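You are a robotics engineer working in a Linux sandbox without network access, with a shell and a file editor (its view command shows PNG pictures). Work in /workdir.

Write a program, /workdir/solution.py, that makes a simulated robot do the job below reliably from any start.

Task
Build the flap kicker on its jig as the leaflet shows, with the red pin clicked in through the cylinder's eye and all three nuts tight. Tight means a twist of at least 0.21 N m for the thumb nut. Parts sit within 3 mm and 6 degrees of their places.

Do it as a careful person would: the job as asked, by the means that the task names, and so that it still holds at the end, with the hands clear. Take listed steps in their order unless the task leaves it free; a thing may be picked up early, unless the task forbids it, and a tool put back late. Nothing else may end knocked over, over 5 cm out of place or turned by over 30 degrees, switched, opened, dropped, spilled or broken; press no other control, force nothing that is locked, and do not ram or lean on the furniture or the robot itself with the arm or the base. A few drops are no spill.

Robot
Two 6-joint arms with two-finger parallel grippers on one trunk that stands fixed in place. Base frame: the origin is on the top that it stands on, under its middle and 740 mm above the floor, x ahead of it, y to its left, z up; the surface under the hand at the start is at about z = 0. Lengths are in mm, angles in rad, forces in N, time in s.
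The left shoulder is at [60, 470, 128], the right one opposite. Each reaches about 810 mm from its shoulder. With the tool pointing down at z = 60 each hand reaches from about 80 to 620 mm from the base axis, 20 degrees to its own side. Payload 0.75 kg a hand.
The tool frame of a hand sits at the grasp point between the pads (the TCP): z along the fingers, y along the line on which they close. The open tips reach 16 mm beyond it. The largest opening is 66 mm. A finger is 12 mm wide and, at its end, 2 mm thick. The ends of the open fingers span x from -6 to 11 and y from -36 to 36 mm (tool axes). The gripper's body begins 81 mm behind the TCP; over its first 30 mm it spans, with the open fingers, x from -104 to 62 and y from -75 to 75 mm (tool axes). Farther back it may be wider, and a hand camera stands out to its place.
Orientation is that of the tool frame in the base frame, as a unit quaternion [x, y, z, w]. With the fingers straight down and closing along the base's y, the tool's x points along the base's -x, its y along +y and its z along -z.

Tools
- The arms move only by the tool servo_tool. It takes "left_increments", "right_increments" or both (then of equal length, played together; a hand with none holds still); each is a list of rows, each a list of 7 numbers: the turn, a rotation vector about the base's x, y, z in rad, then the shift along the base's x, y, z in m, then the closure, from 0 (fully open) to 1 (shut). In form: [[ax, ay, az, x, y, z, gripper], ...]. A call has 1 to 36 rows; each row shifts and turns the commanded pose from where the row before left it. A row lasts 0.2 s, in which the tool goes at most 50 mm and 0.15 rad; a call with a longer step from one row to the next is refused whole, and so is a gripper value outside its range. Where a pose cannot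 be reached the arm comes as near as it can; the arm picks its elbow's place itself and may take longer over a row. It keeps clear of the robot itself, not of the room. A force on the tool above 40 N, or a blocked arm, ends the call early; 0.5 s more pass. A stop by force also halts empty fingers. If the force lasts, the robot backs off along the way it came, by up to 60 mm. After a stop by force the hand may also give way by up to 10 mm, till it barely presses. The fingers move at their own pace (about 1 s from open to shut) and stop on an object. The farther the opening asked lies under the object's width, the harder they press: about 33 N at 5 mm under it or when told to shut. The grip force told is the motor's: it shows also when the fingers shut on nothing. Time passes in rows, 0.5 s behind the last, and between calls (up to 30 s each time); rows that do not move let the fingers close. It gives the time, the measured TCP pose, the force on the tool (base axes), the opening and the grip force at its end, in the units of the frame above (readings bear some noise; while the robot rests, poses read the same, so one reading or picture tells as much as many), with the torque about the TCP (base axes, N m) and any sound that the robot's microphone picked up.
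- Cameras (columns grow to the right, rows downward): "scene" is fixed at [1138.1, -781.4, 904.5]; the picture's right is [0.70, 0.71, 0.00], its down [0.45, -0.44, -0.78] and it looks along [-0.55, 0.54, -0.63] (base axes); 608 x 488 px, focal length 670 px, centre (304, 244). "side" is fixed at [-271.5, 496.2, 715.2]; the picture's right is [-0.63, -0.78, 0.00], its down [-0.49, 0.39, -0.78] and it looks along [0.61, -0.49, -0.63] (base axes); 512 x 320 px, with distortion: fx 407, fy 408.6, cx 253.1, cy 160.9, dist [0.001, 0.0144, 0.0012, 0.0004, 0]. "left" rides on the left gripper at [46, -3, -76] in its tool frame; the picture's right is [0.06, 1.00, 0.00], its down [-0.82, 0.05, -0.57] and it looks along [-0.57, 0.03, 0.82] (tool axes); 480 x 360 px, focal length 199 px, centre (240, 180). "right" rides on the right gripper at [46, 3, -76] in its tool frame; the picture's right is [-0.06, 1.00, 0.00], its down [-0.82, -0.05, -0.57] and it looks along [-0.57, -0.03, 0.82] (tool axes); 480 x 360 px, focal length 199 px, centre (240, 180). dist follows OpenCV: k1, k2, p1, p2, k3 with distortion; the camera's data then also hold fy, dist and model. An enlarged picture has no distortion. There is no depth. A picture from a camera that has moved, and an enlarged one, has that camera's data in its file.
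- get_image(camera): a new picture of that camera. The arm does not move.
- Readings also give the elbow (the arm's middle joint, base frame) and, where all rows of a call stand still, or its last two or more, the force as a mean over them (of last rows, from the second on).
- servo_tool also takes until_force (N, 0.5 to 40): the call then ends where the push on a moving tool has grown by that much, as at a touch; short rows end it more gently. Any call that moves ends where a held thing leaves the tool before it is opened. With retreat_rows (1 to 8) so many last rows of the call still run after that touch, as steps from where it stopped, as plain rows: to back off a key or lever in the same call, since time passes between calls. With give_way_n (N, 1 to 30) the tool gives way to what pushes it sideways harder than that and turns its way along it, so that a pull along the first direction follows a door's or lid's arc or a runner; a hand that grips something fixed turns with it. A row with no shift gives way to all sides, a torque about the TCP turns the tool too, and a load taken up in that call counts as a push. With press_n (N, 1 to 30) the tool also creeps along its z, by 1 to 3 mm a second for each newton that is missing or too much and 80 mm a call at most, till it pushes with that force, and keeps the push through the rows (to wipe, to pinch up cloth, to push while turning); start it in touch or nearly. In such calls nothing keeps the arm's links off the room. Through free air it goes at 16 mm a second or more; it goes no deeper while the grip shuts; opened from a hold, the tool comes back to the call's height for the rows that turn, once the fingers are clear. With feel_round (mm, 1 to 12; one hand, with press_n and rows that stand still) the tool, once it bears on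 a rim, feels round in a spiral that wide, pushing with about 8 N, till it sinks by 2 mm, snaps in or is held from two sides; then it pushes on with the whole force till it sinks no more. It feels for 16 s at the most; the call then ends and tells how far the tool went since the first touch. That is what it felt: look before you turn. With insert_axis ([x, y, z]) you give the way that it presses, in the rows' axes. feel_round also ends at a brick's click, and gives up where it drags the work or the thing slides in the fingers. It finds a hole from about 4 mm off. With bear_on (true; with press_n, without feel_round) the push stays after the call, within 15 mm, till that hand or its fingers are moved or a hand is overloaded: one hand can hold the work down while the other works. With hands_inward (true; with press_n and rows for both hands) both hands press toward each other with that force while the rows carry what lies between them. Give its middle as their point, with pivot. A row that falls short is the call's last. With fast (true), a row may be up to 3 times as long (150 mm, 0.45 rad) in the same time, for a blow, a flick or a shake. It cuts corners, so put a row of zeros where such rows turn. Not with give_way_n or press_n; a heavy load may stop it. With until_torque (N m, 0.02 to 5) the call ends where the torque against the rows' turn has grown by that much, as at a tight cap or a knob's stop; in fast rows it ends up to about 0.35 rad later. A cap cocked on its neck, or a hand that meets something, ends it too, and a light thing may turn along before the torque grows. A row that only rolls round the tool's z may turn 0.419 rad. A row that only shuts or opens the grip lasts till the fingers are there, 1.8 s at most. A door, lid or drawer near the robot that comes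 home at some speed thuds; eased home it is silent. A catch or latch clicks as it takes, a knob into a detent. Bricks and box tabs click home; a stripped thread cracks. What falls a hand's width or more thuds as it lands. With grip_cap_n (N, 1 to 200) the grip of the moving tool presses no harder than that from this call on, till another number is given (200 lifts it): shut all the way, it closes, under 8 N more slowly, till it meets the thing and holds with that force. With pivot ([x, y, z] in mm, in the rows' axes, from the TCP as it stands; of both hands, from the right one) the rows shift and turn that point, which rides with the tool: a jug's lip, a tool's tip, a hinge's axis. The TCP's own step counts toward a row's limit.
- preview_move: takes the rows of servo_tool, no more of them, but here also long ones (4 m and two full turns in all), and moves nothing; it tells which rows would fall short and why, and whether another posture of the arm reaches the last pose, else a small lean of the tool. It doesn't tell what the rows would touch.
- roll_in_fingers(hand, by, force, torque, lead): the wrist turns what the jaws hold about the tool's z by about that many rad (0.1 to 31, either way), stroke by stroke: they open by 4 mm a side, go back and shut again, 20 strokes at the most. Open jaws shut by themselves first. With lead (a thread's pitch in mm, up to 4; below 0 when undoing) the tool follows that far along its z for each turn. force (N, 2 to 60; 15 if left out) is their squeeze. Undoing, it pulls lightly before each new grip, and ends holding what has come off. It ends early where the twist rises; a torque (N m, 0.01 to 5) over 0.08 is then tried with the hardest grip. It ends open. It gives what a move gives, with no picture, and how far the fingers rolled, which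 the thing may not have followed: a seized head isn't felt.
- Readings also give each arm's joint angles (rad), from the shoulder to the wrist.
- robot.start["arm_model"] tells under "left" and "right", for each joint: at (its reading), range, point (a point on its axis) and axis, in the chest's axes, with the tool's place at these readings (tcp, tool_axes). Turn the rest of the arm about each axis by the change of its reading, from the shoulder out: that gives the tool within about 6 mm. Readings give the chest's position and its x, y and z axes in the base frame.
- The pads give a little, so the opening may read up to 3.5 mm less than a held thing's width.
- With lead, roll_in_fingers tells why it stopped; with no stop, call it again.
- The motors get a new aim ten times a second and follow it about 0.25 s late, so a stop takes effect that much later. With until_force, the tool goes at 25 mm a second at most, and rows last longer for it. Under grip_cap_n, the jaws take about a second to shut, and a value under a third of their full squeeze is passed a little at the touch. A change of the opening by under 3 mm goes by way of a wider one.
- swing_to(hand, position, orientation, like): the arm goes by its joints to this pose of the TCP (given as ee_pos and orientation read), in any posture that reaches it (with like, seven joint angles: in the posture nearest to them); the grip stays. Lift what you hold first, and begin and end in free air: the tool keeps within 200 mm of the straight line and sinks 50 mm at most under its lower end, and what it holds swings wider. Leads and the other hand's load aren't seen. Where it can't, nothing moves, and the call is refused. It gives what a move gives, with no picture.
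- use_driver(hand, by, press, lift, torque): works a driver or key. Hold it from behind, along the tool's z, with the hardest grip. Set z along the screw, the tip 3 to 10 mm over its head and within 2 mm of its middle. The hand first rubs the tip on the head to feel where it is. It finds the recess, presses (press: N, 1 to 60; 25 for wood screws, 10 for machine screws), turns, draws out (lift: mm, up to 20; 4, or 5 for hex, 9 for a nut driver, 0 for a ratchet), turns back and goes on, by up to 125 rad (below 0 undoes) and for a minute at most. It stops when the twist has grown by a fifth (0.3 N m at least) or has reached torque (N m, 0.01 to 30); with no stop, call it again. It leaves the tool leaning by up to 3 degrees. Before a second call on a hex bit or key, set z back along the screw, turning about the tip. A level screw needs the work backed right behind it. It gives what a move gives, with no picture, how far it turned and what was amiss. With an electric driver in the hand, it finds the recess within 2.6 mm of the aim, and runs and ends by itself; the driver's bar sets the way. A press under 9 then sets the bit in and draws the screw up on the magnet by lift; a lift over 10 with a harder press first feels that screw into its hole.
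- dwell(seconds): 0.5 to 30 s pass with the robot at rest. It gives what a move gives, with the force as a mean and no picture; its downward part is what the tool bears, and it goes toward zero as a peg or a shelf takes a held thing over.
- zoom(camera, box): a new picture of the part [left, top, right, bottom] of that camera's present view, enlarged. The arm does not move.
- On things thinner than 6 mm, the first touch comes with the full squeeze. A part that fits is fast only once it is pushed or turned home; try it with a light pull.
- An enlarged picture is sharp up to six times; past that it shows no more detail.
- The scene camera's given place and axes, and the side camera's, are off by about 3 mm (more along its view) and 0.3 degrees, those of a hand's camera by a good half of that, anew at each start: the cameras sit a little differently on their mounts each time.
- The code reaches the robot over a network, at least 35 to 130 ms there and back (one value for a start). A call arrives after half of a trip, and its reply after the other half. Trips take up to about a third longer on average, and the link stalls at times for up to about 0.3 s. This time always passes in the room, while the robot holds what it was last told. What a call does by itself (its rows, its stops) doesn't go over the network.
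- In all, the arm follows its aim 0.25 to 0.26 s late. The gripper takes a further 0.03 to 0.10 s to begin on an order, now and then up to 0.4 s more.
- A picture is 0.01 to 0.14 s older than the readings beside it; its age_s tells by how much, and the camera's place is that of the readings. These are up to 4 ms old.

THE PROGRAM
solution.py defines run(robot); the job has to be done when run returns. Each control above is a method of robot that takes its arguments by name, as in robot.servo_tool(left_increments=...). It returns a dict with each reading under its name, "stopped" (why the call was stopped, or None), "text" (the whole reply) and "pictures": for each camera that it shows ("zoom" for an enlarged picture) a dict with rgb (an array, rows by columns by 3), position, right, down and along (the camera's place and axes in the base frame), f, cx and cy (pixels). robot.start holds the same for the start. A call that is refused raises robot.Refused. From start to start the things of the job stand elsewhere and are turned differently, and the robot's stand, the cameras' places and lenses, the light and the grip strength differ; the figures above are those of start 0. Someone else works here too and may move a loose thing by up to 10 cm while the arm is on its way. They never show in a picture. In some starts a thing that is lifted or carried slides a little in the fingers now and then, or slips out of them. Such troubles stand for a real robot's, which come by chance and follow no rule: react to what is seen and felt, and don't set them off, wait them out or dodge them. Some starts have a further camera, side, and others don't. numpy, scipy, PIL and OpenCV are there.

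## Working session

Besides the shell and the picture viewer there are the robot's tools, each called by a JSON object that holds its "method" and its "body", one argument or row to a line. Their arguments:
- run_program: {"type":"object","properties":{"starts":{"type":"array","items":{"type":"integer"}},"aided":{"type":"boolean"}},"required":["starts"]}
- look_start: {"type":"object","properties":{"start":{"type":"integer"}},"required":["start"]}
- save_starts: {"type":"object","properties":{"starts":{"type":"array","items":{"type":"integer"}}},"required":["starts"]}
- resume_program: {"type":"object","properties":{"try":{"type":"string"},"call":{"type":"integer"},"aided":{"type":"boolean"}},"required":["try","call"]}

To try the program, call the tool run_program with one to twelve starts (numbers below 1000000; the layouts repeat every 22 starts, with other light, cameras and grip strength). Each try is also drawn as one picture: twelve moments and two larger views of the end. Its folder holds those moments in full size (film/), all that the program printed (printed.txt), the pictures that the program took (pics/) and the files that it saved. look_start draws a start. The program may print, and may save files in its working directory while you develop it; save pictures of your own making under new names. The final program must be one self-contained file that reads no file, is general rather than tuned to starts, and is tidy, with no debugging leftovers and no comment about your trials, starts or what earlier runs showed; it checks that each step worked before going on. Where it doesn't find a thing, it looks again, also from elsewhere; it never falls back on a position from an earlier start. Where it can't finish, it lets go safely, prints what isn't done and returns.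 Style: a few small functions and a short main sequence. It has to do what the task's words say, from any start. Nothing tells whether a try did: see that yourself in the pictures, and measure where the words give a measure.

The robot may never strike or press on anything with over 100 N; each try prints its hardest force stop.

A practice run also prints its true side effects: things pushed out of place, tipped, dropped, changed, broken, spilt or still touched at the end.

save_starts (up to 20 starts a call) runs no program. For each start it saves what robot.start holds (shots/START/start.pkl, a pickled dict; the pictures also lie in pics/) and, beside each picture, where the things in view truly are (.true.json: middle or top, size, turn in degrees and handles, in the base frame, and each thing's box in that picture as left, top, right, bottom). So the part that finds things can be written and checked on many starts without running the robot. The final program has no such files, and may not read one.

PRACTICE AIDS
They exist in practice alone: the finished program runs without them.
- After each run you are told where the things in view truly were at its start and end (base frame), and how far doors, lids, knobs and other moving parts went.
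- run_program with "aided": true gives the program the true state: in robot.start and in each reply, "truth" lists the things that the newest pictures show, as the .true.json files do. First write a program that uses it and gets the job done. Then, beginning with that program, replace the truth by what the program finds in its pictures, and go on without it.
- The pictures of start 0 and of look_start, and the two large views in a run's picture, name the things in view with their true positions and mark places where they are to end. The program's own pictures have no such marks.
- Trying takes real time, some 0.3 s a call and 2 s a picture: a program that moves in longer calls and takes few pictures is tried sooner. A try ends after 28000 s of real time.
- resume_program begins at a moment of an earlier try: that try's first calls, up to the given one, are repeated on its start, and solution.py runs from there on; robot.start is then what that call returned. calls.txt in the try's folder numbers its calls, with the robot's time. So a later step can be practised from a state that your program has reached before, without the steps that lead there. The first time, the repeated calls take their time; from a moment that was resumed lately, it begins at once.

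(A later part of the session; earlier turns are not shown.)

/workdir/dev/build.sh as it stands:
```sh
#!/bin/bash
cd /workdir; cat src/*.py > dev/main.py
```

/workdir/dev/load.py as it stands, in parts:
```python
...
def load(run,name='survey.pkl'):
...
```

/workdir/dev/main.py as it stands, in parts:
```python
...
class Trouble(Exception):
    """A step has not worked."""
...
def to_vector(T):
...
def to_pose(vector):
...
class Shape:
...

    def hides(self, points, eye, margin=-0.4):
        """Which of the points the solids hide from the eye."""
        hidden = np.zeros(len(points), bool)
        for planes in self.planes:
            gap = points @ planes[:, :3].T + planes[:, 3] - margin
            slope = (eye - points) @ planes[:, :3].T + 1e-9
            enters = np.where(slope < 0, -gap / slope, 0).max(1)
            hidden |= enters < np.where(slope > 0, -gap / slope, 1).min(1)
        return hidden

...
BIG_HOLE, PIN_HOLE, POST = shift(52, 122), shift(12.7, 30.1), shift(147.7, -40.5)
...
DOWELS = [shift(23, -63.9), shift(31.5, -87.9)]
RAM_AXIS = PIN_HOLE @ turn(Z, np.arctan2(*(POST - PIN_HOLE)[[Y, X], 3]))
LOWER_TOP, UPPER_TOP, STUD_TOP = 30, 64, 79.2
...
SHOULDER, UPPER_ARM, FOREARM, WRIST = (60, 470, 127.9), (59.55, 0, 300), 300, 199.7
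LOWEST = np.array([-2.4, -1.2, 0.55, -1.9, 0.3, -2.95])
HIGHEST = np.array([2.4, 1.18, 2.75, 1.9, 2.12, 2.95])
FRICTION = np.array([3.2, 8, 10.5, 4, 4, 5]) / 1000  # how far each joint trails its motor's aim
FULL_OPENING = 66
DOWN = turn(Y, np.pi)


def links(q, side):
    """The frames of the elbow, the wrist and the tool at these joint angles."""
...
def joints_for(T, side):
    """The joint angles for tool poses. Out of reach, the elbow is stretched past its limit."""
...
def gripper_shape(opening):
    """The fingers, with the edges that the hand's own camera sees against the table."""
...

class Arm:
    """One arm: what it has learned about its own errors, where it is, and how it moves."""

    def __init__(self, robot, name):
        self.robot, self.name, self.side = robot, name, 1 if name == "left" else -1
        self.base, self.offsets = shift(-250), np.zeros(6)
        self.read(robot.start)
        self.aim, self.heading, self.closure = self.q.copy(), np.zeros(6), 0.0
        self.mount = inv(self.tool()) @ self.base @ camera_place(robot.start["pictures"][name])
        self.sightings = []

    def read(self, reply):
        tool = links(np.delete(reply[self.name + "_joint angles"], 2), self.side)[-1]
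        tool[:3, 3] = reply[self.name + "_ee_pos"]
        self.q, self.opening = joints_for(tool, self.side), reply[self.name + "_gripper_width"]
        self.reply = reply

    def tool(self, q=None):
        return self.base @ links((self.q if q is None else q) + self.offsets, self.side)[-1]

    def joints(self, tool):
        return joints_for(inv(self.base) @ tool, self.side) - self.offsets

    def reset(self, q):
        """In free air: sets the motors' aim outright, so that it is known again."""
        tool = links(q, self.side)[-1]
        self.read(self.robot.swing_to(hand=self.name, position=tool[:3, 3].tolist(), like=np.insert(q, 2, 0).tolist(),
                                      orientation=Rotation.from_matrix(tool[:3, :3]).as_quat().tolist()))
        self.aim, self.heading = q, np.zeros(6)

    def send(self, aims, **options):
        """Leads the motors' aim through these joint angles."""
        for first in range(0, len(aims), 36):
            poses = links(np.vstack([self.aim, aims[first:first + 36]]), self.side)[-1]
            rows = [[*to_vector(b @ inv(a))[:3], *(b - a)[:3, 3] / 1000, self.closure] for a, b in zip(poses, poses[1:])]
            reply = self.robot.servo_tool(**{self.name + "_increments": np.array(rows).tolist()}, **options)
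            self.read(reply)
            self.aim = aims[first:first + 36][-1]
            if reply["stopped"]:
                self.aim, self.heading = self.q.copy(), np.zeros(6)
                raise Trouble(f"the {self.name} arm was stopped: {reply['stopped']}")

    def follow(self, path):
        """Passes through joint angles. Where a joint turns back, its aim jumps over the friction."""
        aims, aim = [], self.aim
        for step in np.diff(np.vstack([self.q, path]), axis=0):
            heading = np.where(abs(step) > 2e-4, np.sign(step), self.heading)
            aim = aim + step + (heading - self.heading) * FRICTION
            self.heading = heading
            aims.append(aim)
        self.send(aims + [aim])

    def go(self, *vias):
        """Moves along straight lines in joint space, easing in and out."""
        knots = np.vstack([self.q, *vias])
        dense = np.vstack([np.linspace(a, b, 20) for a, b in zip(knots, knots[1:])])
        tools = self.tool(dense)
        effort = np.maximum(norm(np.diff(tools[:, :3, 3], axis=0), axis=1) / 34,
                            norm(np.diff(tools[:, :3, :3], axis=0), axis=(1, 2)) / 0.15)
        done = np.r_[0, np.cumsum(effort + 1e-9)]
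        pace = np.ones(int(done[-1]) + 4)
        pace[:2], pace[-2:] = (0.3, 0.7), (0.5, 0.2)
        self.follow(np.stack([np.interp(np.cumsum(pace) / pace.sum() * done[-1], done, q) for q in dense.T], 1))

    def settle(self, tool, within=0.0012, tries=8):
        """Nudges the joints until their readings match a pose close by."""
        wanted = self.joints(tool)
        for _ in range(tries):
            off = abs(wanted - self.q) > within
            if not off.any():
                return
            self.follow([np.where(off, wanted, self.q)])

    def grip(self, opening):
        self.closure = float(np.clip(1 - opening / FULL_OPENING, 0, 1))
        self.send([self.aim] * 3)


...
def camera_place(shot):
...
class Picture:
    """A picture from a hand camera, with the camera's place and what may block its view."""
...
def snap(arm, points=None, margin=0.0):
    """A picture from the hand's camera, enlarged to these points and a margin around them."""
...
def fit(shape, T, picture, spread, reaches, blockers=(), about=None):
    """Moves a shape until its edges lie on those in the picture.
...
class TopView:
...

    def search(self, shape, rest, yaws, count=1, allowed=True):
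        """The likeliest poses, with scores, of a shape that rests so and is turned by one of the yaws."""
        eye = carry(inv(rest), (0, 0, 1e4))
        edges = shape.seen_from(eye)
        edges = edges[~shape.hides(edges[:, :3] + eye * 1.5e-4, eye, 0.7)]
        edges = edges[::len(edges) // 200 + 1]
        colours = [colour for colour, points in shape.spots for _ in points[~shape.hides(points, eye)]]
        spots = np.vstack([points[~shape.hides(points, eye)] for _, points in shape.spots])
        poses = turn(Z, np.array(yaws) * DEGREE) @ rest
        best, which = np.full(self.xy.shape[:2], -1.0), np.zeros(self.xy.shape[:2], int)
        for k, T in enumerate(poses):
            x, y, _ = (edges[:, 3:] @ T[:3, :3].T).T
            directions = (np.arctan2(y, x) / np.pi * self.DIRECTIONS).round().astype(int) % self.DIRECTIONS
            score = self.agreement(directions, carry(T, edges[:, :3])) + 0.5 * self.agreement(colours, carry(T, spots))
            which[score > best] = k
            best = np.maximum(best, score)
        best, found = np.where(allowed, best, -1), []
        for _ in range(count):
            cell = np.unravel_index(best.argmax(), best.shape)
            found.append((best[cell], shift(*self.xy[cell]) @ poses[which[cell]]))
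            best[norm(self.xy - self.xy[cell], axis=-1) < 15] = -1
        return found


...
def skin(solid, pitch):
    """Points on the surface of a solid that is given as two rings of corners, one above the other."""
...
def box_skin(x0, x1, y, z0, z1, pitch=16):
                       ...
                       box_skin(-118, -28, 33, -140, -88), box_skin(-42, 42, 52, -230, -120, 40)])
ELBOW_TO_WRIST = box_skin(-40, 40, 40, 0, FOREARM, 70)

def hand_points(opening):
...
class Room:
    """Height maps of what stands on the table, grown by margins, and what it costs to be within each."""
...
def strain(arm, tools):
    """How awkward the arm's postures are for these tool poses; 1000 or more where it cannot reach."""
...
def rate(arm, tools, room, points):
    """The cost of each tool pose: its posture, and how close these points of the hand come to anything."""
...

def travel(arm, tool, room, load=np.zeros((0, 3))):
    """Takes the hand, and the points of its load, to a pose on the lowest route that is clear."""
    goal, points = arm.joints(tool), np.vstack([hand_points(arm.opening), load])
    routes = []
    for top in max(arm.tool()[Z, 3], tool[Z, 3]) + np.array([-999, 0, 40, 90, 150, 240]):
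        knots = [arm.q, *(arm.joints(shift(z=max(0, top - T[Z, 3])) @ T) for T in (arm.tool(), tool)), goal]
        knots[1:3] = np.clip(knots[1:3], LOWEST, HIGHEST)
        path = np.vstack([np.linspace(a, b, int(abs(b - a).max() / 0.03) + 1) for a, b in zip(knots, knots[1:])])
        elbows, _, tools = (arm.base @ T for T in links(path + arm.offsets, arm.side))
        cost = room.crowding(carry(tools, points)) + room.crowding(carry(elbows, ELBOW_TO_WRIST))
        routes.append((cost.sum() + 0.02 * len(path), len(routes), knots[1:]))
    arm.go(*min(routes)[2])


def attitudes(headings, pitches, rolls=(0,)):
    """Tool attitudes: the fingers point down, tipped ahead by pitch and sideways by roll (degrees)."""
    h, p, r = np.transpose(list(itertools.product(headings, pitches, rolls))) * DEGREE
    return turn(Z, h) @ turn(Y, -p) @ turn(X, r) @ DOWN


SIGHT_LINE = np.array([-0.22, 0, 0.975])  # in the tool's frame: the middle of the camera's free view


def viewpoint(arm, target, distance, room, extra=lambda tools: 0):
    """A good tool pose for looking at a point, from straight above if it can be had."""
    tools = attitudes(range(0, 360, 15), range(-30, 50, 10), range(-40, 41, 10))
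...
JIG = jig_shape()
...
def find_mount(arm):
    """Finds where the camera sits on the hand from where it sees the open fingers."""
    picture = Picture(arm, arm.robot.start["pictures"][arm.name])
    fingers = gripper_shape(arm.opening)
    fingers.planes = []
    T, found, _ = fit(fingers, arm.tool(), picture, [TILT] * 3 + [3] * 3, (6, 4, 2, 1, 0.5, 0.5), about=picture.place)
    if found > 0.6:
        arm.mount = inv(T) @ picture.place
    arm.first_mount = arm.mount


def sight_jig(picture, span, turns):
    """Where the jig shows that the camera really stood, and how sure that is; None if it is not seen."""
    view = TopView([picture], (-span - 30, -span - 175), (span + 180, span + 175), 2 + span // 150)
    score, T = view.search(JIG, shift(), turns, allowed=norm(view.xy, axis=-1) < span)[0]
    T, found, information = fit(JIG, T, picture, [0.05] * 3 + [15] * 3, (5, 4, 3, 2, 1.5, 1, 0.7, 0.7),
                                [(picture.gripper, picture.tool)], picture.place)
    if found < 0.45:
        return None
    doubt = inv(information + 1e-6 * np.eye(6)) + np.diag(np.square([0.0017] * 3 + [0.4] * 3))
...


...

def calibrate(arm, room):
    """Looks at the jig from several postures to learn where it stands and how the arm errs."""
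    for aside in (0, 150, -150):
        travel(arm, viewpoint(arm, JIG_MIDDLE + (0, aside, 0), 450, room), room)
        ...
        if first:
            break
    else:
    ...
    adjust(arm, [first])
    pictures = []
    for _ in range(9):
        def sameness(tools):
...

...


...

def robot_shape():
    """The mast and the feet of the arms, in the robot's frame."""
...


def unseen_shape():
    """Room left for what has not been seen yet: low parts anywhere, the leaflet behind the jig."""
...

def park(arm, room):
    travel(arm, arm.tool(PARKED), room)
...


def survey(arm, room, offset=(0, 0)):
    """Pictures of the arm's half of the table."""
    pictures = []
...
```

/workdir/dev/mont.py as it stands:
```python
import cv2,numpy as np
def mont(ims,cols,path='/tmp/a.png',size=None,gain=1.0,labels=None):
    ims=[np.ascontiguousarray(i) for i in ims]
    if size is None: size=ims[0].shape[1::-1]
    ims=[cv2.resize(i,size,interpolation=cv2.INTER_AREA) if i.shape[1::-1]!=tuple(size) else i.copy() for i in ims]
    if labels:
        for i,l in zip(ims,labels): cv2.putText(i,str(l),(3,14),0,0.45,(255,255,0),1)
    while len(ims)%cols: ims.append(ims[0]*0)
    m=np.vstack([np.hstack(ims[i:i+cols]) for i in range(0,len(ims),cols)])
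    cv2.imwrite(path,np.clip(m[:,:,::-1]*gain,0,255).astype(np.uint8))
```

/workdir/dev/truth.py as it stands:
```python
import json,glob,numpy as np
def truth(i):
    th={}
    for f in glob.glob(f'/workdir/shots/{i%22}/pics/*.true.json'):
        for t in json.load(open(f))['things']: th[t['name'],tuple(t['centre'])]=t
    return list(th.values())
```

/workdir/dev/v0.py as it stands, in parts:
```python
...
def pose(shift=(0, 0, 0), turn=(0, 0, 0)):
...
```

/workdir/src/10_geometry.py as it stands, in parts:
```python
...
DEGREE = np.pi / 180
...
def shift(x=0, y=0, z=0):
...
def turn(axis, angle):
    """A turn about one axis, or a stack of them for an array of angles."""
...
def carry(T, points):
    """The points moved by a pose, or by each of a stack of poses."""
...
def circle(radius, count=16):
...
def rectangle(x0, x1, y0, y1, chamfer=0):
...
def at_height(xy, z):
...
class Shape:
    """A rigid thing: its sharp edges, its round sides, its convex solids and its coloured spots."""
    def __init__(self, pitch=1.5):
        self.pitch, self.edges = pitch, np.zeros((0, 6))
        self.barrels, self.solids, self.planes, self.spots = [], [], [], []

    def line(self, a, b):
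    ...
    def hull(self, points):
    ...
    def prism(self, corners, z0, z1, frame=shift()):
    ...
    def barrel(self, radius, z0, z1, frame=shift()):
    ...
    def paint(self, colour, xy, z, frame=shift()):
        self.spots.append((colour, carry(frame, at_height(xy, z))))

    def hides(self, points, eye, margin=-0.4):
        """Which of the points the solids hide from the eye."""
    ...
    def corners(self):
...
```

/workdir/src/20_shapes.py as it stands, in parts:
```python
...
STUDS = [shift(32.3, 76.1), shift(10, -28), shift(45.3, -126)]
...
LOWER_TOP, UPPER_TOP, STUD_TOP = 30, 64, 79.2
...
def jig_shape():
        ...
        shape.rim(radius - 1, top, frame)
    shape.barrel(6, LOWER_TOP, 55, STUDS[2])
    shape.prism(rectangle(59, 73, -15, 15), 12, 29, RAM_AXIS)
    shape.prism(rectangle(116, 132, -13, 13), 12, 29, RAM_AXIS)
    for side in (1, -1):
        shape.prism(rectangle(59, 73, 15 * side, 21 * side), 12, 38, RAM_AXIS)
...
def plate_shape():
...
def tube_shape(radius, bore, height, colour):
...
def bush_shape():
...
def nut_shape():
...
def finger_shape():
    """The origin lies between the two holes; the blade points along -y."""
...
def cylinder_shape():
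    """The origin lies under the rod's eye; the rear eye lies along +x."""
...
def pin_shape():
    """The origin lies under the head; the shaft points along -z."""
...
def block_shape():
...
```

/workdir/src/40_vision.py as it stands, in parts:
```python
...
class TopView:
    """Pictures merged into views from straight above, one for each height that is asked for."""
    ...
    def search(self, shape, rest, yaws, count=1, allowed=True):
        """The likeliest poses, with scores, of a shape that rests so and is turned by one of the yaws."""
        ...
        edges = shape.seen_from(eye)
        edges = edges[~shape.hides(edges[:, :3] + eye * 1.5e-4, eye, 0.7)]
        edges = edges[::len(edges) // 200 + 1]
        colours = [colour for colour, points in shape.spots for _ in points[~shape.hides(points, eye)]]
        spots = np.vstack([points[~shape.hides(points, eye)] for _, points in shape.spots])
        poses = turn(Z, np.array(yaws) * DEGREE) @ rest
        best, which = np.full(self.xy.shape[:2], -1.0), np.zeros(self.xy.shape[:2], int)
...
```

View /tmp/m.png

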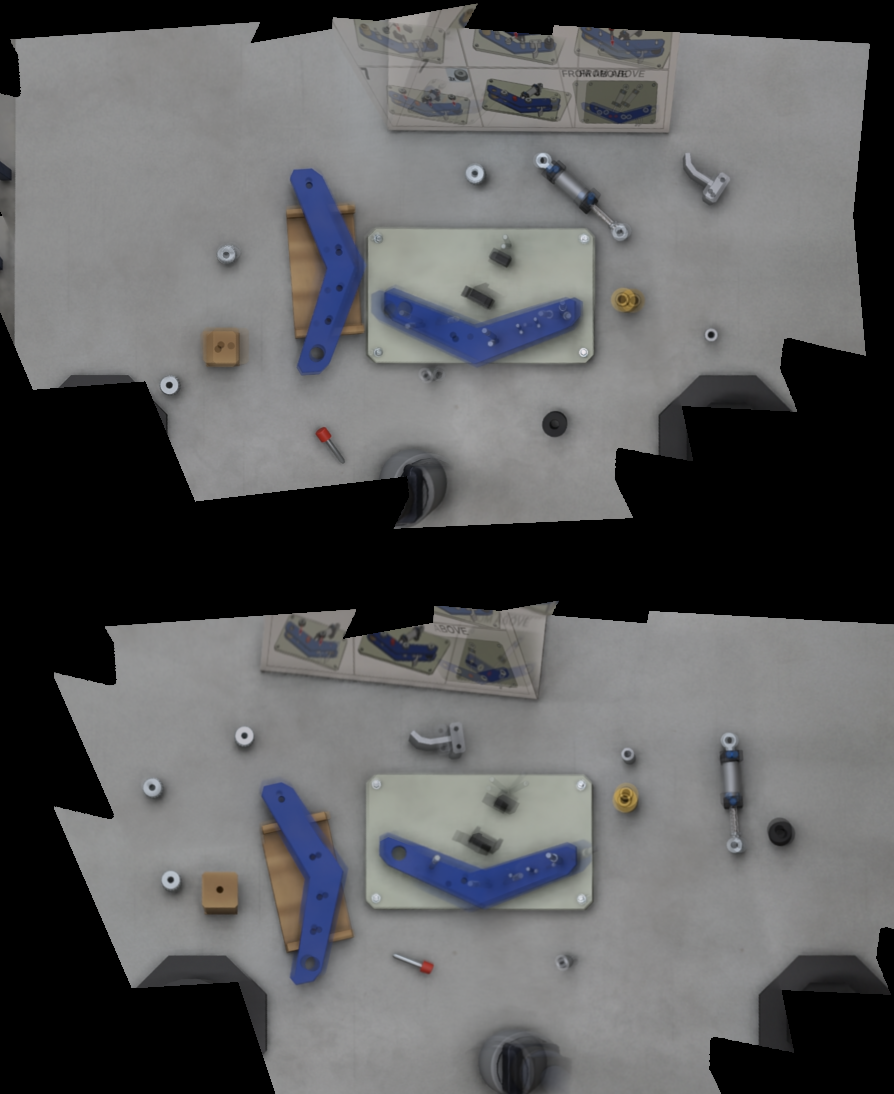

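```bash
cd /workdir; python3 - <<'E'
s=open('src/20_shapes.py').read()
s=s.replace('''    shape.barrel(6, LOWER_TOP, 55, STUDS[2])
''','''    shape.barrel(6, LOWER_TOP, 55, STUDS[2])
    for x, y in rectangle(-10, 160, -155, 155):
        shape.prism(circle(7), 12, 19, shift(x, y))
''')
s=s.rstrip()+'''


def rest_shape():
    """The plywood rest, in the frame of the plate that lies on it."""
    shape = Shape()
    shape.prism(rectangle(-21, 81, -97, 97), -18, -9)
    for side in (1, -1):
        shape.prism(rectangle(-21, 81, 82 * side, 97 * side), -18, 0)
    return shape


def leaflet_shape():
    """The origin lies in the middle of the board's foot."""
    shape = Shape(3)
    shape.line((0, -210, 0), (0, 210, 0))
    for y in (-210, 210):
        shape.line((0, y, 0), (15, y, 30))
    shape.hull([(x, y, z) for x, z in ((1, 0), (195, 0), (140, 268), (133, 268)) for y in (-210, 210)])
    return shape


'''
open('src/20_shapes.py','w').write(s)
s=open('src/40_vision.py').read()
s=s.replace('''        colours = [colour for colour, points in shape.spots for _ in points[~shape.hides(points, eye)]]
        spots = np.vstack([points[~shape.hides(points, eye)] for _, points in shape.spots])
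''','''        shown = ~shape.hides(shape.spots, eye)
        colours, spots = np.array(shape.colours)[shown], shape.spots[shown]
''')
open('src/40_vision.py','w').write(s)
s=open('src/10_geometry.py').read()
s=s.replace('''        self.pitch, self.edges = pitch, np.zeros((0, 6))
        self.barrels, self.solids, self.planes, self.spots = [], [], [], []''','''        self.pitch, self.edges, self.spots = pitch, np.zeros((0, 6)), np.zeros((0, 3))
        self.barrels, self.solids, self.planes, self.colours = [], [], [], []''')
s=s.replace('''        self.spots.append((colour, carry(frame, at_height(xy, z))))''','''        self.spots = np.r_[self.spots, carry(frame, at_height(xy, z))]
        self.colours += [colour] * len(xy)''')
open('src/10_geometry.py','w').write(s)
E
dev/build.sh
cat > dev/t_det.py <<'E'
exec(open('/workdir/dev/load.py').read())
J=pickle.load(open('dev/jigs.pkl','rb'))
def jig0(i):
    i%=22
    return np.array((255,-50) if i in(0,2,4,7,8,9,13,14,15,17) else (255,50) if i in (3,6,10,11,12,19) else (205,-100) if i in (1,5,16) else (255,-150))
def footprint(v,shape,T,m):
    mask=np.zeros(v.xy.shape[:2],np.uint8)
    for s in shape.solids:
        c=((carry(T,s)[:,:2]-v.xy[0,0])/v.cell)[:,::-1]
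        cv2.fillConvexPoly(mask,cv2.convexHull(c.round().astype(np.int32)),1)
    return cv2.dilate(mask,np.ones((2*m+1,2*m+1)))>0
kinds=[('leaflet',leaflet_shape(),shift(),range(-20,21),1),('cheek plate',plate_shape(),shift(z=18),range(0,360,2),1),('air cylinder',cylinder_shape(),shift(),range(0,360,3),1),
('pin block',block_shape(),shift(),range(0,90,6),1),('pivot bush',bush_shape(),shift(),[0],1),('flap finger',finger_shape(),shift(),range(0,360,6),1),
('lock pin',pin_shape(),shift(z=9)@turn(Y,83*DEGREE),range(0,360,8),1),('nose roller',tube_shape(18,6.5,25,'dark'),shift(),[0],1),('thumb nut',nut_shape(),shift(),[0],3),('spacer sleeve',tube_shape(9.5,4.5,26,'grey'),shift(),[0],2)]
for run in sys.argv[1:]:
    arms,pics,sv=load(run); i=int(run.split('start')[1]); t0=time.time()
    b=arms[0].base[:2,3]
    v=TopView(sv,b+(-40,-620),b+(720,620),1.5)
    free=~footprint(v,JIG,shift(),3)&~footprint(v,robot_shape(),arms[0].base,0)
    s=run+': '
    for name,shape,rest,yaws,n in kinds:
        F=v.search(shape,rest,yaws,n+1,free if name!='leaflet' else v.xy[...,0]>200)
        mid=(shape.corners().min(0)+shape.corners().max(0))/2
        s+=name.split()[-1][:4]
        for k,(sc,T) in enumerate(F):
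            p=carry(T,mid)[:2]+jig0(i); d=min(norm(p-t['centre'][:2]) for t in truth(i) if t['name']==name)
            s+=f' {sc:.2f}/{d:.0f}' if k<n else f' ({sc:.2f}) '
            if k<n: free&=~footprint(v,shape,T,4)
        if name=='cheek plate': free&=~footprint(v,rest_shape(),F[0][1],3)
    print(s,round(time.time()-t0))
E
OMP_NUM_THREADS=1 python3 dev/t_det.py 012_start2 012_start3 012_start5 012_start6 & OMP_NUM_THREADS=1 python3 dev/t_det.py 012_start8 012_start12 011_start0 011_start18; wait
```

```text
012_start8: leaf 0.82/10 (0.80) plat 1.41/1 (0.81) cyli 1.13/1 (0.80) bloc 1.40/1 (0.87) bush 1.23/1 (0.55) fing 1.39/1 (0.81) pin 1.03/34 (0.99) roll 1.27/2 (0.62) nut 1.45/1 1.45/2 1.44/1 (1.00) slee 1.38/1 1.37/1 (0.75)  24
012_start12: leaf 0.85/6 (0.79) plat 1.24/3 (0.79) cyli 1.08/0 (0.82) bloc 1.40/4 (0.82) bush 1.26/1 (0.63) fing 1.32/2 (0.79) pin 0.82/2 (0.68) roll 1.33/1 (0.77) nut 1.46/1 1.45/4 1.35/1 (0.88) slee 1.37/2 1.28/1 (0.69)  23
011_start0: leaf 0.88/1 (0.80) plat 1.14/1 (0.74) cyli 1.08/1 (0.80) bloc 1.37/2 (0.90) bush 1.24/2 (0.56) fing 1.26/1 (0.83) pin 0.78/5 (0.74) roll 1.26/2 (0.71) nut 1.43/2 1.23/4 0.95/402 (0.90) slee 1.36/1 0.84/80 (0.74)  22
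011_start18: leaf 0.81/3 (0.72) plat 1.41/2 (0.84) cyli 1.14/1 (0.89) bloc 1.39/0 (0.66) bush 1.17/2 (0.60) fing 1.39/1 (0.83) pin 0.85/30 (0.82) roll 1.30/2 (0.81) nut 1.46/0 1.44/0 1.41/1 (0.94) slee 1.37/1 1.33/1 (0.77)  21
012_start2: leaf 0.79/6 (0.71) plat 1.32/3 (0.83) cyli 1.10/2 (0.86) bloc 1.37/4 (0.85) bush 1.23/2 (0.62) fing 1.36/1 (0.83) pin 0.85/4 (0.71) roll 1.30/0 (0.74) nut 1.46/4 1.41/3 1.24/5 (1.08) slee 1.35/1 1.33/1 (0.68)  25
012_start3: leaf 0.84/1 (0.76) plat 1.42/1 (0.84) cyli 1.10/2 (0.79) bloc 1.40/1 (0.87) bush 1.19/2 (0.60) fing 1.38/1 (0.83) pin 0.87/32 (0.74) roll 1.21/3 (0.80) nut 1.45/1 1.44/2 1.44/1 (1.10) slee 1.36/1 1.24/1 (0.71)  23
012_start5: leaf 0.81/5 (0.76) plat 1.38/1 (0.82) cyli 1.18/1 (0.88) bloc 1.33/0 (0.65) bush 1.26/1 (0.58) fing 1.31/1 (0.83) pin 0.99/35 (0.94) roll 1.25/2 (0.73) nut 1.44/2 1.43/0 1.41/2 (1.09) slee 1.39/1 1.19/1 (0.80)  24
012_start6: leaf 0.87/6 (0.78) plat 1.41/0 (0.83) cyli 1.13/2 (0.84) bloc 1.37/1 (0.62) bush 1.19/1 (0.55) fing 1.32/0 (0.83) pin 0.79/29 (0.73) roll 1.20/3 (0.71) nut 1.44/1 1.43/2 1.41/3 (0.99) slee 1.32/1 1.24/1 (0.74)  24
```

```bash
cd /workdir; python3 - <<'E'
s=open('src/40_vision.py').read()
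s=s.replace('''        edges = edges[~shape.hides(edges[:, :3] + eye * 1.5e-4, eye, 0.7)]''','''        up = rest[Z, :3]
        edges = edges[~shape.hides(edges[:, :3] + 6.5 * up, eye, 0.7) & (abs(edges[:, 3:] @ up) < 0.8)]''')
open('src/40_vision.py','w').write(s)
E
dev/build.sh
OMP_NUM_THREADS=1 python3 dev/t_det.py 012_start2 012_start3 012_start5 012_start6 & OMP_NUM_THREADS=1 python3 dev/t_det.py 012_start8 012_start12 011_start0 011_start18; wait
```

```text
012_start8: leaf 0.89/19 (0.89) plat 1.41/1 (0.81) cyli 1.09/1 (0.78) bloc 1.40/1 (0.87) bush 1.26/1 (0.57) fing 1.39/1 (0.81) pin 1.01/3 (0.58) roll 1.30/2 (0.64) nut 1.45/1 1.45/2 1.44/1 (1.00) slee 1.44/1 1.43/1 (0.73)  25
012_start12: leaf 0.92/6 (0.89) plat 1.24/3 (0.79) cyli 1.05/0 (0.82) bloc 1.40/4 (0.82) bush 1.30/1 (0.66) fing 1.32/2 (0.79) pin 1.03/4 (0.51) roll 1.37/1 (0.80) nut 1.46/1 1.45/4 1.35/1 (0.88) slee 1.44/2 1.33/1 (0.71)  23
011_start0: leaf 0.95/1 (0.92) plat 1.14/1 (0.74) cyli 1.05/1 (0.78) bloc 1.37/2 (0.90) bush 1.28/2 (0.59) fing 1.26/1 (0.83) pin 0.94/1 (0.55) roll 1.29/2 (0.73) nut 1.43/2 1.23/4 0.95/402 (0.90) slee 1.42/1 0.86/80 (0.73)  22
011_start18: leaf 0.87/5 (0.85) plat 1.41/2 (0.84) cyli 1.10/1 (0.85) bloc 1.39/0 (0.66) bush 1.20/2 (0.64) fing 1.39/1 (0.83) pin 1.01/3 (0.56) roll 1.33/2 (0.80) nut 1.46/0 1.44/0 1.41/1 (0.94) slee 1.43/1 1.39/1 (0.78)  24
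012_start2: leaf 0.84/4 (0.82) plat 1.32/3 (0.83) cyli 1.06/1 (0.84) bloc 1.37/4 (0.85) bush 1.27/2 (0.65) fing 1.36/1 (0.83) pin 0.96/2 (0.52) roll 1.33/0 (0.77) nut 1.46/4 1.41/3 1.24/5 (1.08) slee 1.41/1 1.39/1 (0.69)  26
012_start3: leaf 0.88/1 (0.84) plat 1.42/1 (0.84) cyli 1.07/2 (0.80) bloc 1.40/1 (0.87) bush 1.22/2 (0.64) fing 1.38/1 (0.83) pin 0.99/5 (0.50) roll 1.24/3 (0.83) nut 1.45/1 1.44/2 1.44/1 (1.10) slee 1.42/1 1.30/1 (0.72)  24
012_start5: leaf 0.89/4 (0.86) plat 1.38/1 (0.82) cyli 1.12/1 (0.86) bloc 1.33/0 (0.65) bush 1.30/1 (0.61) fing 1.31/1 (0.83) pin 1.03/4 (0.61) roll 1.28/2 (0.76) nut 1.44/2 1.43/0 1.41/2 (1.09) slee 1.45/1 1.25/1 (0.82)  23
012_start6: leaf 0.92/6 (0.90) plat 1.41/0 (0.83) cyli 1.13/1 (0.85) bloc 1.37/1 (0.62) bush 1.23/1 (0.57) fing 1.32/0 (0.83) pin 0.97/2 (0.50) roll 1.23/3 (0.72) nut 1.44/1 1.43/2 1.41/3 (0.99) slee 1.38/1 1.27/1 (0.75)  25
```

```bash
cd /workdir; python3 - <<'E'
s=open('src/30_arm.py').read()
s=s.replace("FRICTION = np.array([3.2, 8, 10.5, 4, 4, 5]) / 1000","FRICTION = np.array([4.2, 10, 5, 1.5, 1, 5.5]) / 1000")
i=s.index("class Arm:")
s=s[:i]+'''class Arm:
    """One arm: what it has learned about its own errors, where it is, and how it moves.

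    A motor's aim is the wanted angle, plus a bias for the sag, plus the friction in the joint's heading.
    """

    def __init__(self, robot, name):
        self.robot, self.name, self.side = robot, name, 1 if name == "left" else -1
        self.base, self.offsets = shift(-250), np.zeros(6)
        self.read(robot.start)
        self.mount = self.first_mount = inv(self.tool()) @ self.base @ camera_place(robot.start["pictures"][name])
        self.closure, self.parked = 0.0, False
        self.reset(self.q)

    def read(self, reply):
        tool = links(np.delete(reply[self.name + "_joint angles"], 2), self.side)[-1]
        tool[:3, 3] = reply[self.name + "_ee_pos"]
        self.q, self.opening = joints_for(tool, self.side), reply[self.name + "_gripper_width"]
        self.reply = reply

    def tool(self, q=None):
        return self.base @ links((self.q if q is None else q) + self.offsets, self.side)[-1]

    def joints(self, tool):
        return joints_for(inv(self.base) @ tool, self.side) - self.offsets

    def reset(self, q):
        """In free air: sets the motors' aim outright, so that it is known again."""
        tool = links(q, self.side)[-1]
        self.read(self.robot.swing_to(hand=self.name, position=tool[:3, 3].tolist(), like=np.insert(q, 2, 0).tolist(),
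                                      orientation=Rotation.from_matrix(tool[:3, :3]).as_quat().tolist()))
        self.aim, self.bias, self.heading, self.wanted = q, q - self.q, np.zeros(6), self.q

    def call(self, control, **options):
        """Uses a control that moves the aim by itself."""
        self.read(control(**options))
        self.aim, self.heading, self.wanted = self.q + self.bias, np.zeros(6), self.q
        return self.reply

    def send(self, aims, **options):
        """Leads the motors' aim through these joint angles."""
        self.parked = False
        for first in range(0, len(aims), 36):
            poses = links(np.vstack([self.aim, aims[first:first + 36]]), self.side)[-1]
            rows = [[*to_vector(b @ inv(a))[:3], *(b - a)[:3, 3] / 1000, self.closure] for a, b in zip(poses, poses[1:])]
            reply = self.robot.servo_tool(**{self.name + "_increments": np.array(rows).tolist()}, **options)
            self.read(reply)
            self.aim = aims[first:first + 36][-1]
            if reply["stopped"] or "out of reach" in reply["text"]:
                self.aim, self.heading, self.wanted = self.q, np.zeros(6), self.q
                raise Trouble(f"the {self.name} arm was stopped: {reply['stopped'] or 'out of reach'}")

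    def follow(self, path, learn=0.0):
        """Passes through joint angles, and takes this share of the miss at the end into the bias."""
        aims, last = [], self.wanted
        for q in path:
            moved = abs(q - last) > 0.002
            self.heading, last = np.where(moved, np.sign(q - last), self.heading), np.where(moved, q, last)
            aims.append(q + self.bias + self.heading * FRICTION)
        self.wanted = path[-1]
        self.send(aims)
        self.bias = self.bias + learn * (self.wanted - self.q)

    def go(self, *vias, learn=1.0):
        """Moves along straight lines in joint space, easing in and out."""
        knots = np.vstack([self.q, *vias])
        dense = np.vstack([np.linspace(a, b, 20) for a, b in zip(knots, knots[1:])])
        tools = self.tool(dense)
        effort = np.maximum(norm(np.diff(tools[:, :3, 3], axis=0), axis=1) / 34,
                            norm(np.diff(tools[:, :3, :3], axis=0), axis=(1, 2)) / 0.16)
        done = np.r_[0, np.cumsum(effort + 1e-9)]
        pace = np.ones(int(done[-1]) + 4)
        pace[:2], pace[-2:] = (0.3, 0.7), (0.5, 0.2)
        self.follow(np.stack([np.interp(np.cumsum(pace) / pace.sum() * done[-1], done, q) for q in dense.T], 1), learn)

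    def glide(self, tool, step=6, learn=0.0):
        """Moves along a straight line to a pose close by, so many mm in each row."""
        start = self.tool(self.wanted)
        way = to_vector(inv(start) @ tool)
        rows = int(max(norm(way[3:]) / step, norm(way[:3]) / 0.04)) + 1
        self.follow([self.joints(start @ to_pose(way * (k + 1) / rows)) for k in range(rows)], learn)

    def miss(self, tool):
        """How far the fingertips are from where this pose has them."""
        return carry(self.tool(), PAD) - carry(tool, PAD)

    def settle(self, tool, within=0.8, tries=4):
        """In free air: comes to a pose close by. Each move lands with some scatter, which is averaged out."""
        self.glide(tool, learn=0.7)
        for _ in range(tries):
            if norm(self.miss(tool) * (1, 1, 0.6)) < within:
                return
            self.follow([self.joints(tool)], learn=0.5)

    def rise(self, height):
        self.go(np.clip(self.joints(shift(z=height) @ self.tool()), LOWEST - 0.1, HIGHEST + 0.05))

    def grip(self, opening, move=True):
        """Sets the fingers' opening, now or along with the next move."""
        self.closure = float(np.clip(1 - opening / FULL_OPENING, 0, 1))
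        if move:
            self.send([self.aim] * 2)


'''
s=s.replace("DOWN = turn(Y, np.pi)","DOWN = turn(Y, np.pi)\nPAD = np.array([3, 0, 11])  # the middle of the fingertips' pads, in the tool's frame")
open('src/30_arm.py','w').write(s)

s=open('src/60_calib.py').read()
s=s.replace('''    picture = Picture(arm, arm.robot.start["pictures"][arm.name])
    fingers = gripper_shape(arm.opening)
    fingers.planes = []
    T, found, _ = fit(fingers, arm.tool(), picture,''','''    picture = Picture(arm, arm.robot.start["pictures"][arm.name])
    fingers = gripper_shape(arm.opening)
    fingers.planes = []
    T, found, _ = fit(fingers, arm.tool(), picture,''')
s=s.replace('''        arm.mount = inv(T) @ picture.place
    arm.first_mount = arm.mount
''','''        arm.mount = arm.first_mount = inv(T) @ picture.place
''')
s=s.replace('''def calibrate(arm, room):
    """Looks at the jig from several postures to learn where it stands and how the arm errs."""
''','''def unseen_room(arm):
    return Room([(unseen_shape(), shift()), (robot_shape(), arm.base)])


def calibrate(arm):
    """Looks at the jig from several postures to learn where it stands and how the arm errs."""
    room = unseen_room(arm)
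''')
s=s.replace('''    pictures = []
    for _ in range(9):''','''    pictures, room = [], unseen_room(arm)
    for _ in range(9):''')
open('src/60_calib.py','w').write(s)

s=open('src/70_world.py').read()
i=s.index("def robot_shape"); j=s.index("def park(")
t=open('src/20_shapes.py').read()+s[i:j]
t=t.replace("for y in (-210, 210)])\n    return shape","for y in (-225, 225)])\n    return shape")
open('src/20_shapes.py','w').write(t)

s=open('src/50_plan.py').read()
i=s.index("def travel("); j=s.index("def attitudes(")
s=s[:i]+'''def travel(arm, tool, room, load=np.zeros((0, 3))):
    """Takes the hand, and the points of its load, to a pose on the lowest route that is clear."""
    goal, points = arm.joints(tool), np.vstack([hand_points(max(arm.opening, (1 - arm.closure) * FULL_OPENING)), load])

    def crowding(path):
        elbows, _, tools = (arm.base @ T for T in links(path + arm.offsets, arm.side))
        return room.crowding(carry(tools, points)) + room.crowding(carry(elbows, ELBOW_TO_WRIST))

    def route(height, detour=None):
        top = max(arm.tool()[Z, 3], tool[Z, 3]) + height
        vias = [arm.joints(shift(z=max(0, top - T[Z, 3])) @ T) for T in (arm.tool(), tool)]
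        if detour is not None:
            vias.insert(1, np.mean(vias, 0) + detour)
        knots = [arm.q, *np.clip(vias, np.minimum(LOWEST, np.minimum(arm.q, goal)), HIGHEST), goal]
        path = np.vstack([np.linspace(a, b, int(abs(b - a).max() / 0.03) + 1) for a, b in zip(knots, knots[1:])])
        return crowding(path).sum() + 0.02 * len(path), knots[1:]

    heights = (-999, 0, 30, 60, 100, 150, 240)
    routes = [route(height) for height in heights]
    if min(cost for cost, _ in routes) > 1000:
        routes += [route(DICE.choice(heights), DICE.normal(0, (0.4, 0.3, 0.3, 0.3, 0.3, 0.8))) for _ in range(80)]
    arm.go(*min(routes, key=lambda pair: pair[0])[1])


'''+s[j:]
s=s.replace("ELBOW_TO_WRIST = box_skin(-40, 40, 40, 0, FOREARM, 70)","ELBOW_TO_WRIST = box_skin(-40, 40, 40, 0, FOREARM, 50)\nDICE = np.random.default_rng(0)")
open('src/50_plan.py','w').write(s)
E
cat > src/65_parts.py <<'E'
# ---------------------------------------------------------------- the parts

class Kind:
    """A kind of part: how it may rest, how it is recognised, and how it may be gripped.

    The fingers close on the point middle, across the part's y axis once that is turned by across.
    """

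    def __init__(self, name, shape, rests, yaw_step, least_score, middle, width, across=0, rolls=(0,), round=False):
        self.name, self.shape, self.rests, self.least_score, self.width = name, shape, rests, least_score, width
        self.yaw_step, self.round, self.middle = yaw_step, round, np.array(middle, float)
        self.opening = min(FULL_OPENING, width + 15)
        self.symmetries = turn(Z, np.arange(0, 360, 15 if round else 360) * DEGREE)
        self.skin = np.vstack([skin(solid, 8) for solid in shape.solids])
        grips = np.array([shift(*middle) @ turn(Z, (across + flip) * DEGREE) @ turn(X, roll * DEGREE)
                          @ turn(Y, pitch * DEGREE) @ DOWN @ shift(*-PAD)
                          for flip in ((0,) if round else (0, 180)) for roll in rolls for pitch in range(-180, 180, 5)])
        hand = hand_points(self.opening)
        self.grips = np.array([grip for grip in grips if not shape.contains(carry(grip, hand), 2).any()])

    def yaws(self, rest):
        return [0] if self.round and abs(rest[Z, Z]) > 0.9 else range(0, 360, self.yaw_step)


def lying(radius, middle):
    return shift(z=radius) @ turn(Y, np.pi / 2) @ shift(z=-middle)


PLATE = Kind("top plate", plate_shape(), [shift(z=18)], 2, 1.0, (0, 0, 4.5), 57, across=90)
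CYLINDER = Kind("cylinder", cylinder_shape(), [shift()], 3, 0.92, (96, 0, 14), 26, rolls=(-15, -8, 0, 8, 15))
BUSH = Kind("bush", bush_shape(), [shift()], 10, 0.95, (0, 0, 22), 34, round=True)
FINGER = Kind("flap finger", finger_shape(), [shift()], 6, 1.05, (0, -21, 13), 7.7, across=90)
PIN = Kind("pin", pin_shape(), [shift(z=9) @ turn(Y, 83 * DEGREE)], 8, 0.75, (0, 0, 10), 18, round=True)
ROLLER = Kind("roller", tube_shape(18, 6.5, 25, "dark"), [shift()], 10, 1.0, (0, 0, 13), 36, round=True)
NUT = Kind("nut", nut_shape(), [shift()], 10, 1.15, (0, 0, 10.5), 29.4, round=True)
SLEEVE = Kind("sleeve", tube_shape(9.5, 4.5, 26, "grey"), [shift()], 10, 1.05, (0, 0, 14), 19, round=True)
KINDS = [PLATE, CYLINDER, BUSH, FINGER, PIN, ROLLER, NUT, SLEEVE]
FINGER_PLACE = (DOWELS[0] + DOWELS[1]) / 2 @ turn(Z, np.arctan2(*(DOWELS[1] - DOWELS[0])[[Y, X], 3]))


class Part:
    """One part: where it belongs, how far above that it first meets the assembly, and where it is."""

    def __init__(self, kind, place, height, entry):
        self.kind, self.goal, self.entry = kind, place @ shift(z=height), entry
        self.pose, self.fitted = None, False


def leaflet_steps():
    """The parts in the leaflet's order."""
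    return [Part(BUSH, BIG_HOLE, 23, 7),
            *(Part(SLEEVE, stud, LOWER_TOP, STUD_TOP - LOWER_TOP) for stud in STUDS[:2]),
            Part(ROLLER, STUDS[2], LOWER_TOP, STUD_TOP - LOWER_TOP),
            Part(FINGER, FINGER_PLACE, LOWER_TOP, 15.7),
            Part(CYLINDER, RAM_AXIS, 29, 15),
            Part(PLATE, shift(), UPPER_TOP - 8, STUD_TOP - UPPER_TOP + 8),
            Part(PIN, PIN_HOLE, UPPER_TOP, 46),
            *(Part(NUT, stud, UPPER_TOP, STUD_TOP - UPPER_TOP) for stud in STUDS)]


E
cat > src/70_world.py <<'E'
# ---------------------------------------------------------------- the bench

PARKED = np.array([0.1, -0.55, 2.0, 0, 1.6, 0])
TILES = [(120, 160), (310, 120), (500, 140), (500, 420), (290, 420)]


class Bench:
    """The two arms and all that is known to stand on the table."""

    def __init__(self, robot):
        self.arms = [Arm(robot, "right"), Arm(robot, "left")]
        self.parts, self.scenery = leaflet_steps(), []

    def things(self, without=None):
        """The shapes, with their poses, of all that stands still."""
        return [(JIG, shift()), (robot_shape(), self.arms[0].base), *self.scenery,
                *((part.kind.shape, part.pose) for part in self.parts if part.pose is not None and part is not without)]

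    def room(self, without=None):
        return Room(self.things(without)) if self.scenery else unseen_room(self.arms[0])

    def park(self, arm):
        if not arm.parked:
            travel(arm, arm.tool(PARKED), self.room())
            arm.reset(PARKED)
            arm.parked = True

    def use(self, arm):
        """Gets the other arm out of this one's way."""
        self.park(self.arms[arm is self.arms[0]])


def survey(bench, arm, offset=(0, 0)):
    """Pictures of the arm's half of the table."""
    bench.use(arm)
    pictures, room = [], bench.room()
    for x, y in np.add(TILES, offset):
        middle = carry(arm.base, (x, y * arm.side, 0))
        travel(arm, viewpoint(arm, middle, 480, room, lambda tools: 4 * abs(tools[:, Y, X])), room)
        pictures.append(snap(arm, middle + at_height(circle(180), 0)))
    return pictures


def table_view(bench, pictures):
    x, y = bench.arms[0].base[:2, 3]
    return TopView(pictures, (x - 60, y - 640), (x + 740, y + 640))


def spot_scenery(bench, view):
    """Finds the leaflet, the plate's rest and the pin block, which the hands have to keep clear of."""
    leaflet, block, plate = leaflet_shape(), block_shape(), next(part for part in bench.parts if part.kind is PLATE)
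    bench.scenery.append((leaflet, view.search(leaflet, shift(), range(-25, 26), view.xy[..., X] > 190)[1]))
    spot_parts(bench, view, [plate])
    if plate.pose is not None:
        bench.scenery.append((rest_shape(), plate.pose))
    score, T = view.search(block, shift(), range(0, 90, 6), view.free(bench.things()))
    if score > 1.1:
        bench.scenery.append((block, T))


def spot_parts(bench, view, parts):
    """Gives those of these parts a pose that show in the view."""
    for part in sorted(parts, key=lambda part: KINDS.index(part.kind)):
        kind, free = part.kind, view.free(bench.things())
        score, T = max((view.search(kind.shape, rest, kind.yaws(rest), free) for rest in kind.rests), key=lambda pair: pair[0])
        if score > kind.least_score:
            part.pose = T


def get_bearings(bench):
    """Calibrates both arms on the jig and finds everything on the table."""
    pictures = []
    for arm in bench.arms:
        find_mount(arm)
    for arm in bench.arms:
        arm.base = bench.arms[0].base
        bench.use(arm)
        calibrate(arm)
        pictures += survey(bench, arm)
    view = table_view(bench, pictures)
    spot_scenery(bench, view)
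    spot_parts(bench, view, [part for part in bench.parts if part.pose is None])


E
python3 - <<'E'
s=open('/workdir/src/40_vision.py').read()
s=s.replace('''    def search(self, shape, rest, yaws, count=1, allowed=True):
        """The likeliest poses, with scores, of a shape that rests so and is turned by one of the yaws."""''','''    def free(self, things, margin=3):
        """Where none of these shapes stands."""
        taken = np.zeros(self.xy.shape[:2], np.uint8)
        for shape, T in things:
            for solid in shape.solids:
                cells = (carry(T, solid)[:, :2] - self.xy[0, 0]) / self.cell
                cv2.fillConvexPoly(taken, cv2.convexHull(cells[:, ::-1].round().astype(np.int32)), 1)
        return cv2.dilate(taken, np.ones((2 * margin + 1,) * 2)) == 0

    def search(self, shape, rest, yaws, allowed):
        """The best score and the pose of a shape that rests so and is turned by one of the yaws."""''')
i=s.index("        best, found = np.where(allowed")
s=s[:i]+'''        cell = np.unravel_index(np.where(allowed, best, -1).argmax(), best.shape)
        return best[cell], shift(*self.xy[cell]) @ poses[which[cell]]


'''
open('/workdir/src/40_vision.py','w').write(s)
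s=open('/workdir/src/60_calib.py').read()
s=s.replace("view.search(JIG, shift(), turns, allowed=norm(view.xy, axis=-1) < span)[0]","view.search(JIG, shift(), turns, norm(view.xy, axis=-1) < span)")
open('/workdir/src/60_calib.py','w').write(s)
s=open('/workdir/src/10_geometry.py').read()
s=s.replace('''    def hides(self, points''','''    def contains(self, points, margin):
        return np.any([(points @ planes[:, :3].T + planes[:, 3]).max(1) < margin for planes in self.planes], 0)

    def hides(self, points''')
open('/workdir/src/10_geometry.py','w').write(s)
E
dev/build.sh; cd dev; time python3 -c "
from main import *
for k in KINDS: print(k.name,len(k.grips),len(k.skin))
print(FINGER_PLACE.round(2), len(hand_points(40)))
"
```

```text
top plate 41 333
cylinder 656 524
bush 72 176
flap finger 34 220
pin 72 176
roller 72 64
nut 72 128
sleeve 72 80
[[  0.33   0.94   0.    27.25]
 [ -0.94   0.33   0.   -75.9 ]
 [  0.     0.     1.     0.  ]
 [  0.     0.     0.     1.  ]] 706
real	0m2.881s
user	0m2.667s
sys	0m0.233s
```

```bash
cd /workdir; sed -i 's/(0, -21, 13), 7.7/(0, -25, 13), 7.7/' src/65_parts.py
cat > src/75_grips.py <<'E'
# ---------------------------------------------------------------- choosing grips

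STAND_OFF, HOVER = 55, 25  # how far from a grip, and how high over a part's entry, the hand stops to look
RELAY_COST = 7


def grip_costs(arm, kind, pose, room, lift, lean=90):
    """For each grip on a part at this pose: its cost, and the part's pose as turned to suit it best."""
    poses = pose @ kind.symmetries
    tools = poses[:, None] @ kind.grips
    cost = np.full(tools.shape[:2], 1e4)
    tilt = np.arccos(np.clip(-tools[..., Z, Z], -1, 1)) / DEGREE
    some = (tilt < min(lean, 66)) & (abs(tools[..., Z, Y]) < 0.3)
    some[some] = (strain(arm, shift(z=lift) @ tools[some]) < 1000) & (strain(arm, tools[some] @ shift(z=-STAND_OFF)) < 1000)
    cost[some] = rate(arm, tools[some], room, hand_points(kind.opening)) + (tilt[some] / 28) ** 2 + 20 * tools[some][:, Z, Y] ** 2
    return cost.min(0), poses[cost.argmin(0)]


def relay_places(bench, part, room):
    """Free places on the table where a part may be set down to be taken anew."""
    kind, base = part.kind, bench.arms[0].base
    spots = carry(base, at_height(np.mgrid[100:500:20, -300:301:20].reshape(2, -1).T, 0))
    far = np.max([norm(spots - carry(base, np.multiply(SHOULDER, (1, side, 0))), axis=1) for side in (1, -1)], 0)
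    spots = spots[np.argsort(far + 0.1 * norm(spots - part.goal[:3, 3], axis=1))]
    rest = kind.rests[0]
    rest = shift(*-carry(rest, kind.middle)[:2]) @ rest
    places = []
    for yaw in kind.yaws(rest)[::max(1, 45 // kind.yaw_step)]:
        poses = np.array([shift(*spot) for spot in spots]) @ turn(Z, yaw * DEGREE) @ rest
        poses = poses[room.crowding(carry(poses, kind.skin) + (0, 0, 2)) < 0.5]
        while len(poses) and len(places) < 400:
            places.append(poses[0])
            poses = poses[norm(poses[:, :2, 3] - poses[0, :2, 3], axis=1) > 45]
    places.sort(key=lambda T: norm(spots - T[:3, 3] * (1, 1, 0), axis=1).argmin())
    return places[:12 if len(kind.yaws(rest)) == 1 else 30]


def choose_move(bench, part):
    """The arm, its grip, the part's pose to take it at, and the pose to bring it to: its goal or a relay."""
    kind, room, options = part.kind, bench.room(without=part), []
    takes = [grip_costs(arm, kind, part.pose, room, 40) for arm in bench.arms]
    fits = [grip_costs(arm, kind, part.goal, room, part.entry + HOVER, 3 if kind is NUT else 90) for arm in bench.arms]

    def consider(puts, extra, final):
        for arm, (take, poses), (put, places) in zip(bench.arms, takes, puts):
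            best = (take + put).argmin()
            cost = take[best] + put[best] + extra + 0.5 * arm.parked
            options.append((cost, arm, kind.grips[best], poses[best], places[best], final))

    consider(fits, 0, True)
    if min(option[0] for option in options) > RELAY_COST + 2:
        for place in relay_places(bench, part, room):
            there = [grip_costs(arm, kind, place, room, 40) for arm in bench.arms]
            consider(there, RELAY_COST + min((again[0] + fit[0]).min() for again, fit in zip(there, fits)), False)
    cost, *move = min(options, key=lambda option: option[0])
    if cost >= 1000:
        raise Trouble(f"no hand can bring the {kind.name} to its place")
    return move


E
dev/build.sh
cat >> dev/load.py <<'E'
def jig0(i):
    i%=22
    return np.array((255,-50) if i in(0,2,4,7,8,9,13,14,15,17) else (255,50) if i in (3,6,10,11,12,19) else (205,-100) if i in (1,5,16) else (255,-150))
NAMES={'cheek plate':'top plate','air cylinder':'cylinder','pivot bush':'bush','flap finger':'flap finger','lock pin':'pin','nose roller':'roller','thumb nut':'nut','spacer sleeve':'sleeve'}
def true_pose(t,i):
    c=np.array(t['centre'],float); c[:2]-=jig0(i); n=t['name']; T=shift(c[0],c[1],0)@turn(Z,t['yaw']*DEGREE)
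    if n=='cheek plate': return T@turn(Z,np.pi/2)@shift(-27,0,18)
    if n=='air cylinder': return T@shift(-76.25)
    if n=='flap finger': return T@shift(0,28.4)
    if n=='lock pin': return T@turn(Z,PINYAW)@shift(15)@PIN.rests[0]
    if n=='leaflet': return T@turn(Z,np.pi/2)@shift(-96)
    return T
PINYAW=0
class FakeArm(Arm):
    def __init__(s,name,i):
        s.name,s.side=name,1 if name=='left' else -1; s.base=shift(*-jig0(i)); s.offsets=np.zeros(6); s.q=PARKED.copy(); s.parked=True; s.opening=66; s.closure=0
        s.mount=shift(46,-3*s.side,-76); s.mount[:3,:3]=Rotation.from_matrix(np.transpose([[0.06*s.side,1,0],[-.82,.05*s.side,-.57],[-.57,.03*s.side,.82]])).as_matrix()
def fake_bench(i):
    b=Bench.__new__(Bench); b.arms=[FakeArm('right',i),FakeArm('left',i)]; b.parts=leaflet_steps(); b.scenery=[]
    for t in truth(i):
        T=true_pose(t,i)
        if t['name']=='leaflet': b.scenery.append((leaflet_shape(),T))
        elif t['name']=='pin block': b.scenery.append((block_shape(),T))
        elif t['name'] in NAMES:
            p=next(p for p in b.parts if p.kind.name==NAMES[t['name']] and p.pose is None); p.pose=T
            if p.kind is PLATE: b.scenery.append((rest_shape(),T))
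    return b
E
cat > dev/t_det2.py <<'E'
exec(open('/workdir/dev/load.py').read())
for run in sys.argv[1:]:
    arms,pics,sv=load(run); i=int(run.split('start')[1]); t0=time.time()
    b=Bench.__new__(Bench); b.arms=arms; b.parts=leaflet_steps(); b.scenery=[]
    v=table_view(b,sv); spot_scenery(b,v); spot_parts(b,v,[p for p in b.parts if p.pose is None])
    f=fake_bench(i)
    for p,q in zip(b.parts,f.parts):
        if p.kind in (PLATE,CYLINDER,FINGER,PIN): print(p.kind.name,to_vector(inv(q.pose)@p.pose)*[57,57,57,1,1,1],np.arctan2(*p.pose[[1,0],2])*57.3,np.arctan2(*q.pose[[1,0],2])*57.3)
    print(time.time()-t0)
E
cd /workdir; OMP_NUM_THREADS=1 python3 dev/t_det2.py 012_start2 012_start3
```

```text
flap finger [ 0.    0.    1.99  1.16 -0.2   0.  ] 0.0 0.0
cylinder [ 0.    0.   -0.    0.01 -0.26  0.  ] 0.0 0.0
top plate [ 0.    0.    0.    1.14 -3.17  0.  ] 0.0 0.0
pin [ 89.86   0.   -11.03  -1.91 -14.72 -15.58] -88.00648220256205 3.0002209841782523
25.51930809020996
flap finger [ 0.    0.    1.99 -0.91 -0.94  0.  ] 0.0 0.0
cylinder [ 0.    0.   -0.    2.01 -1.64  0.  ] 0.0 0.0
top plate [0.   0.   0.   0.24 1.14 0.  ] 0.0 0.0
pin [ 94.79  -0.   -11.64  -1.35 -13.48 -11.  ] 56.004125037994044 152.01119653169812
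21.85966205596924
```

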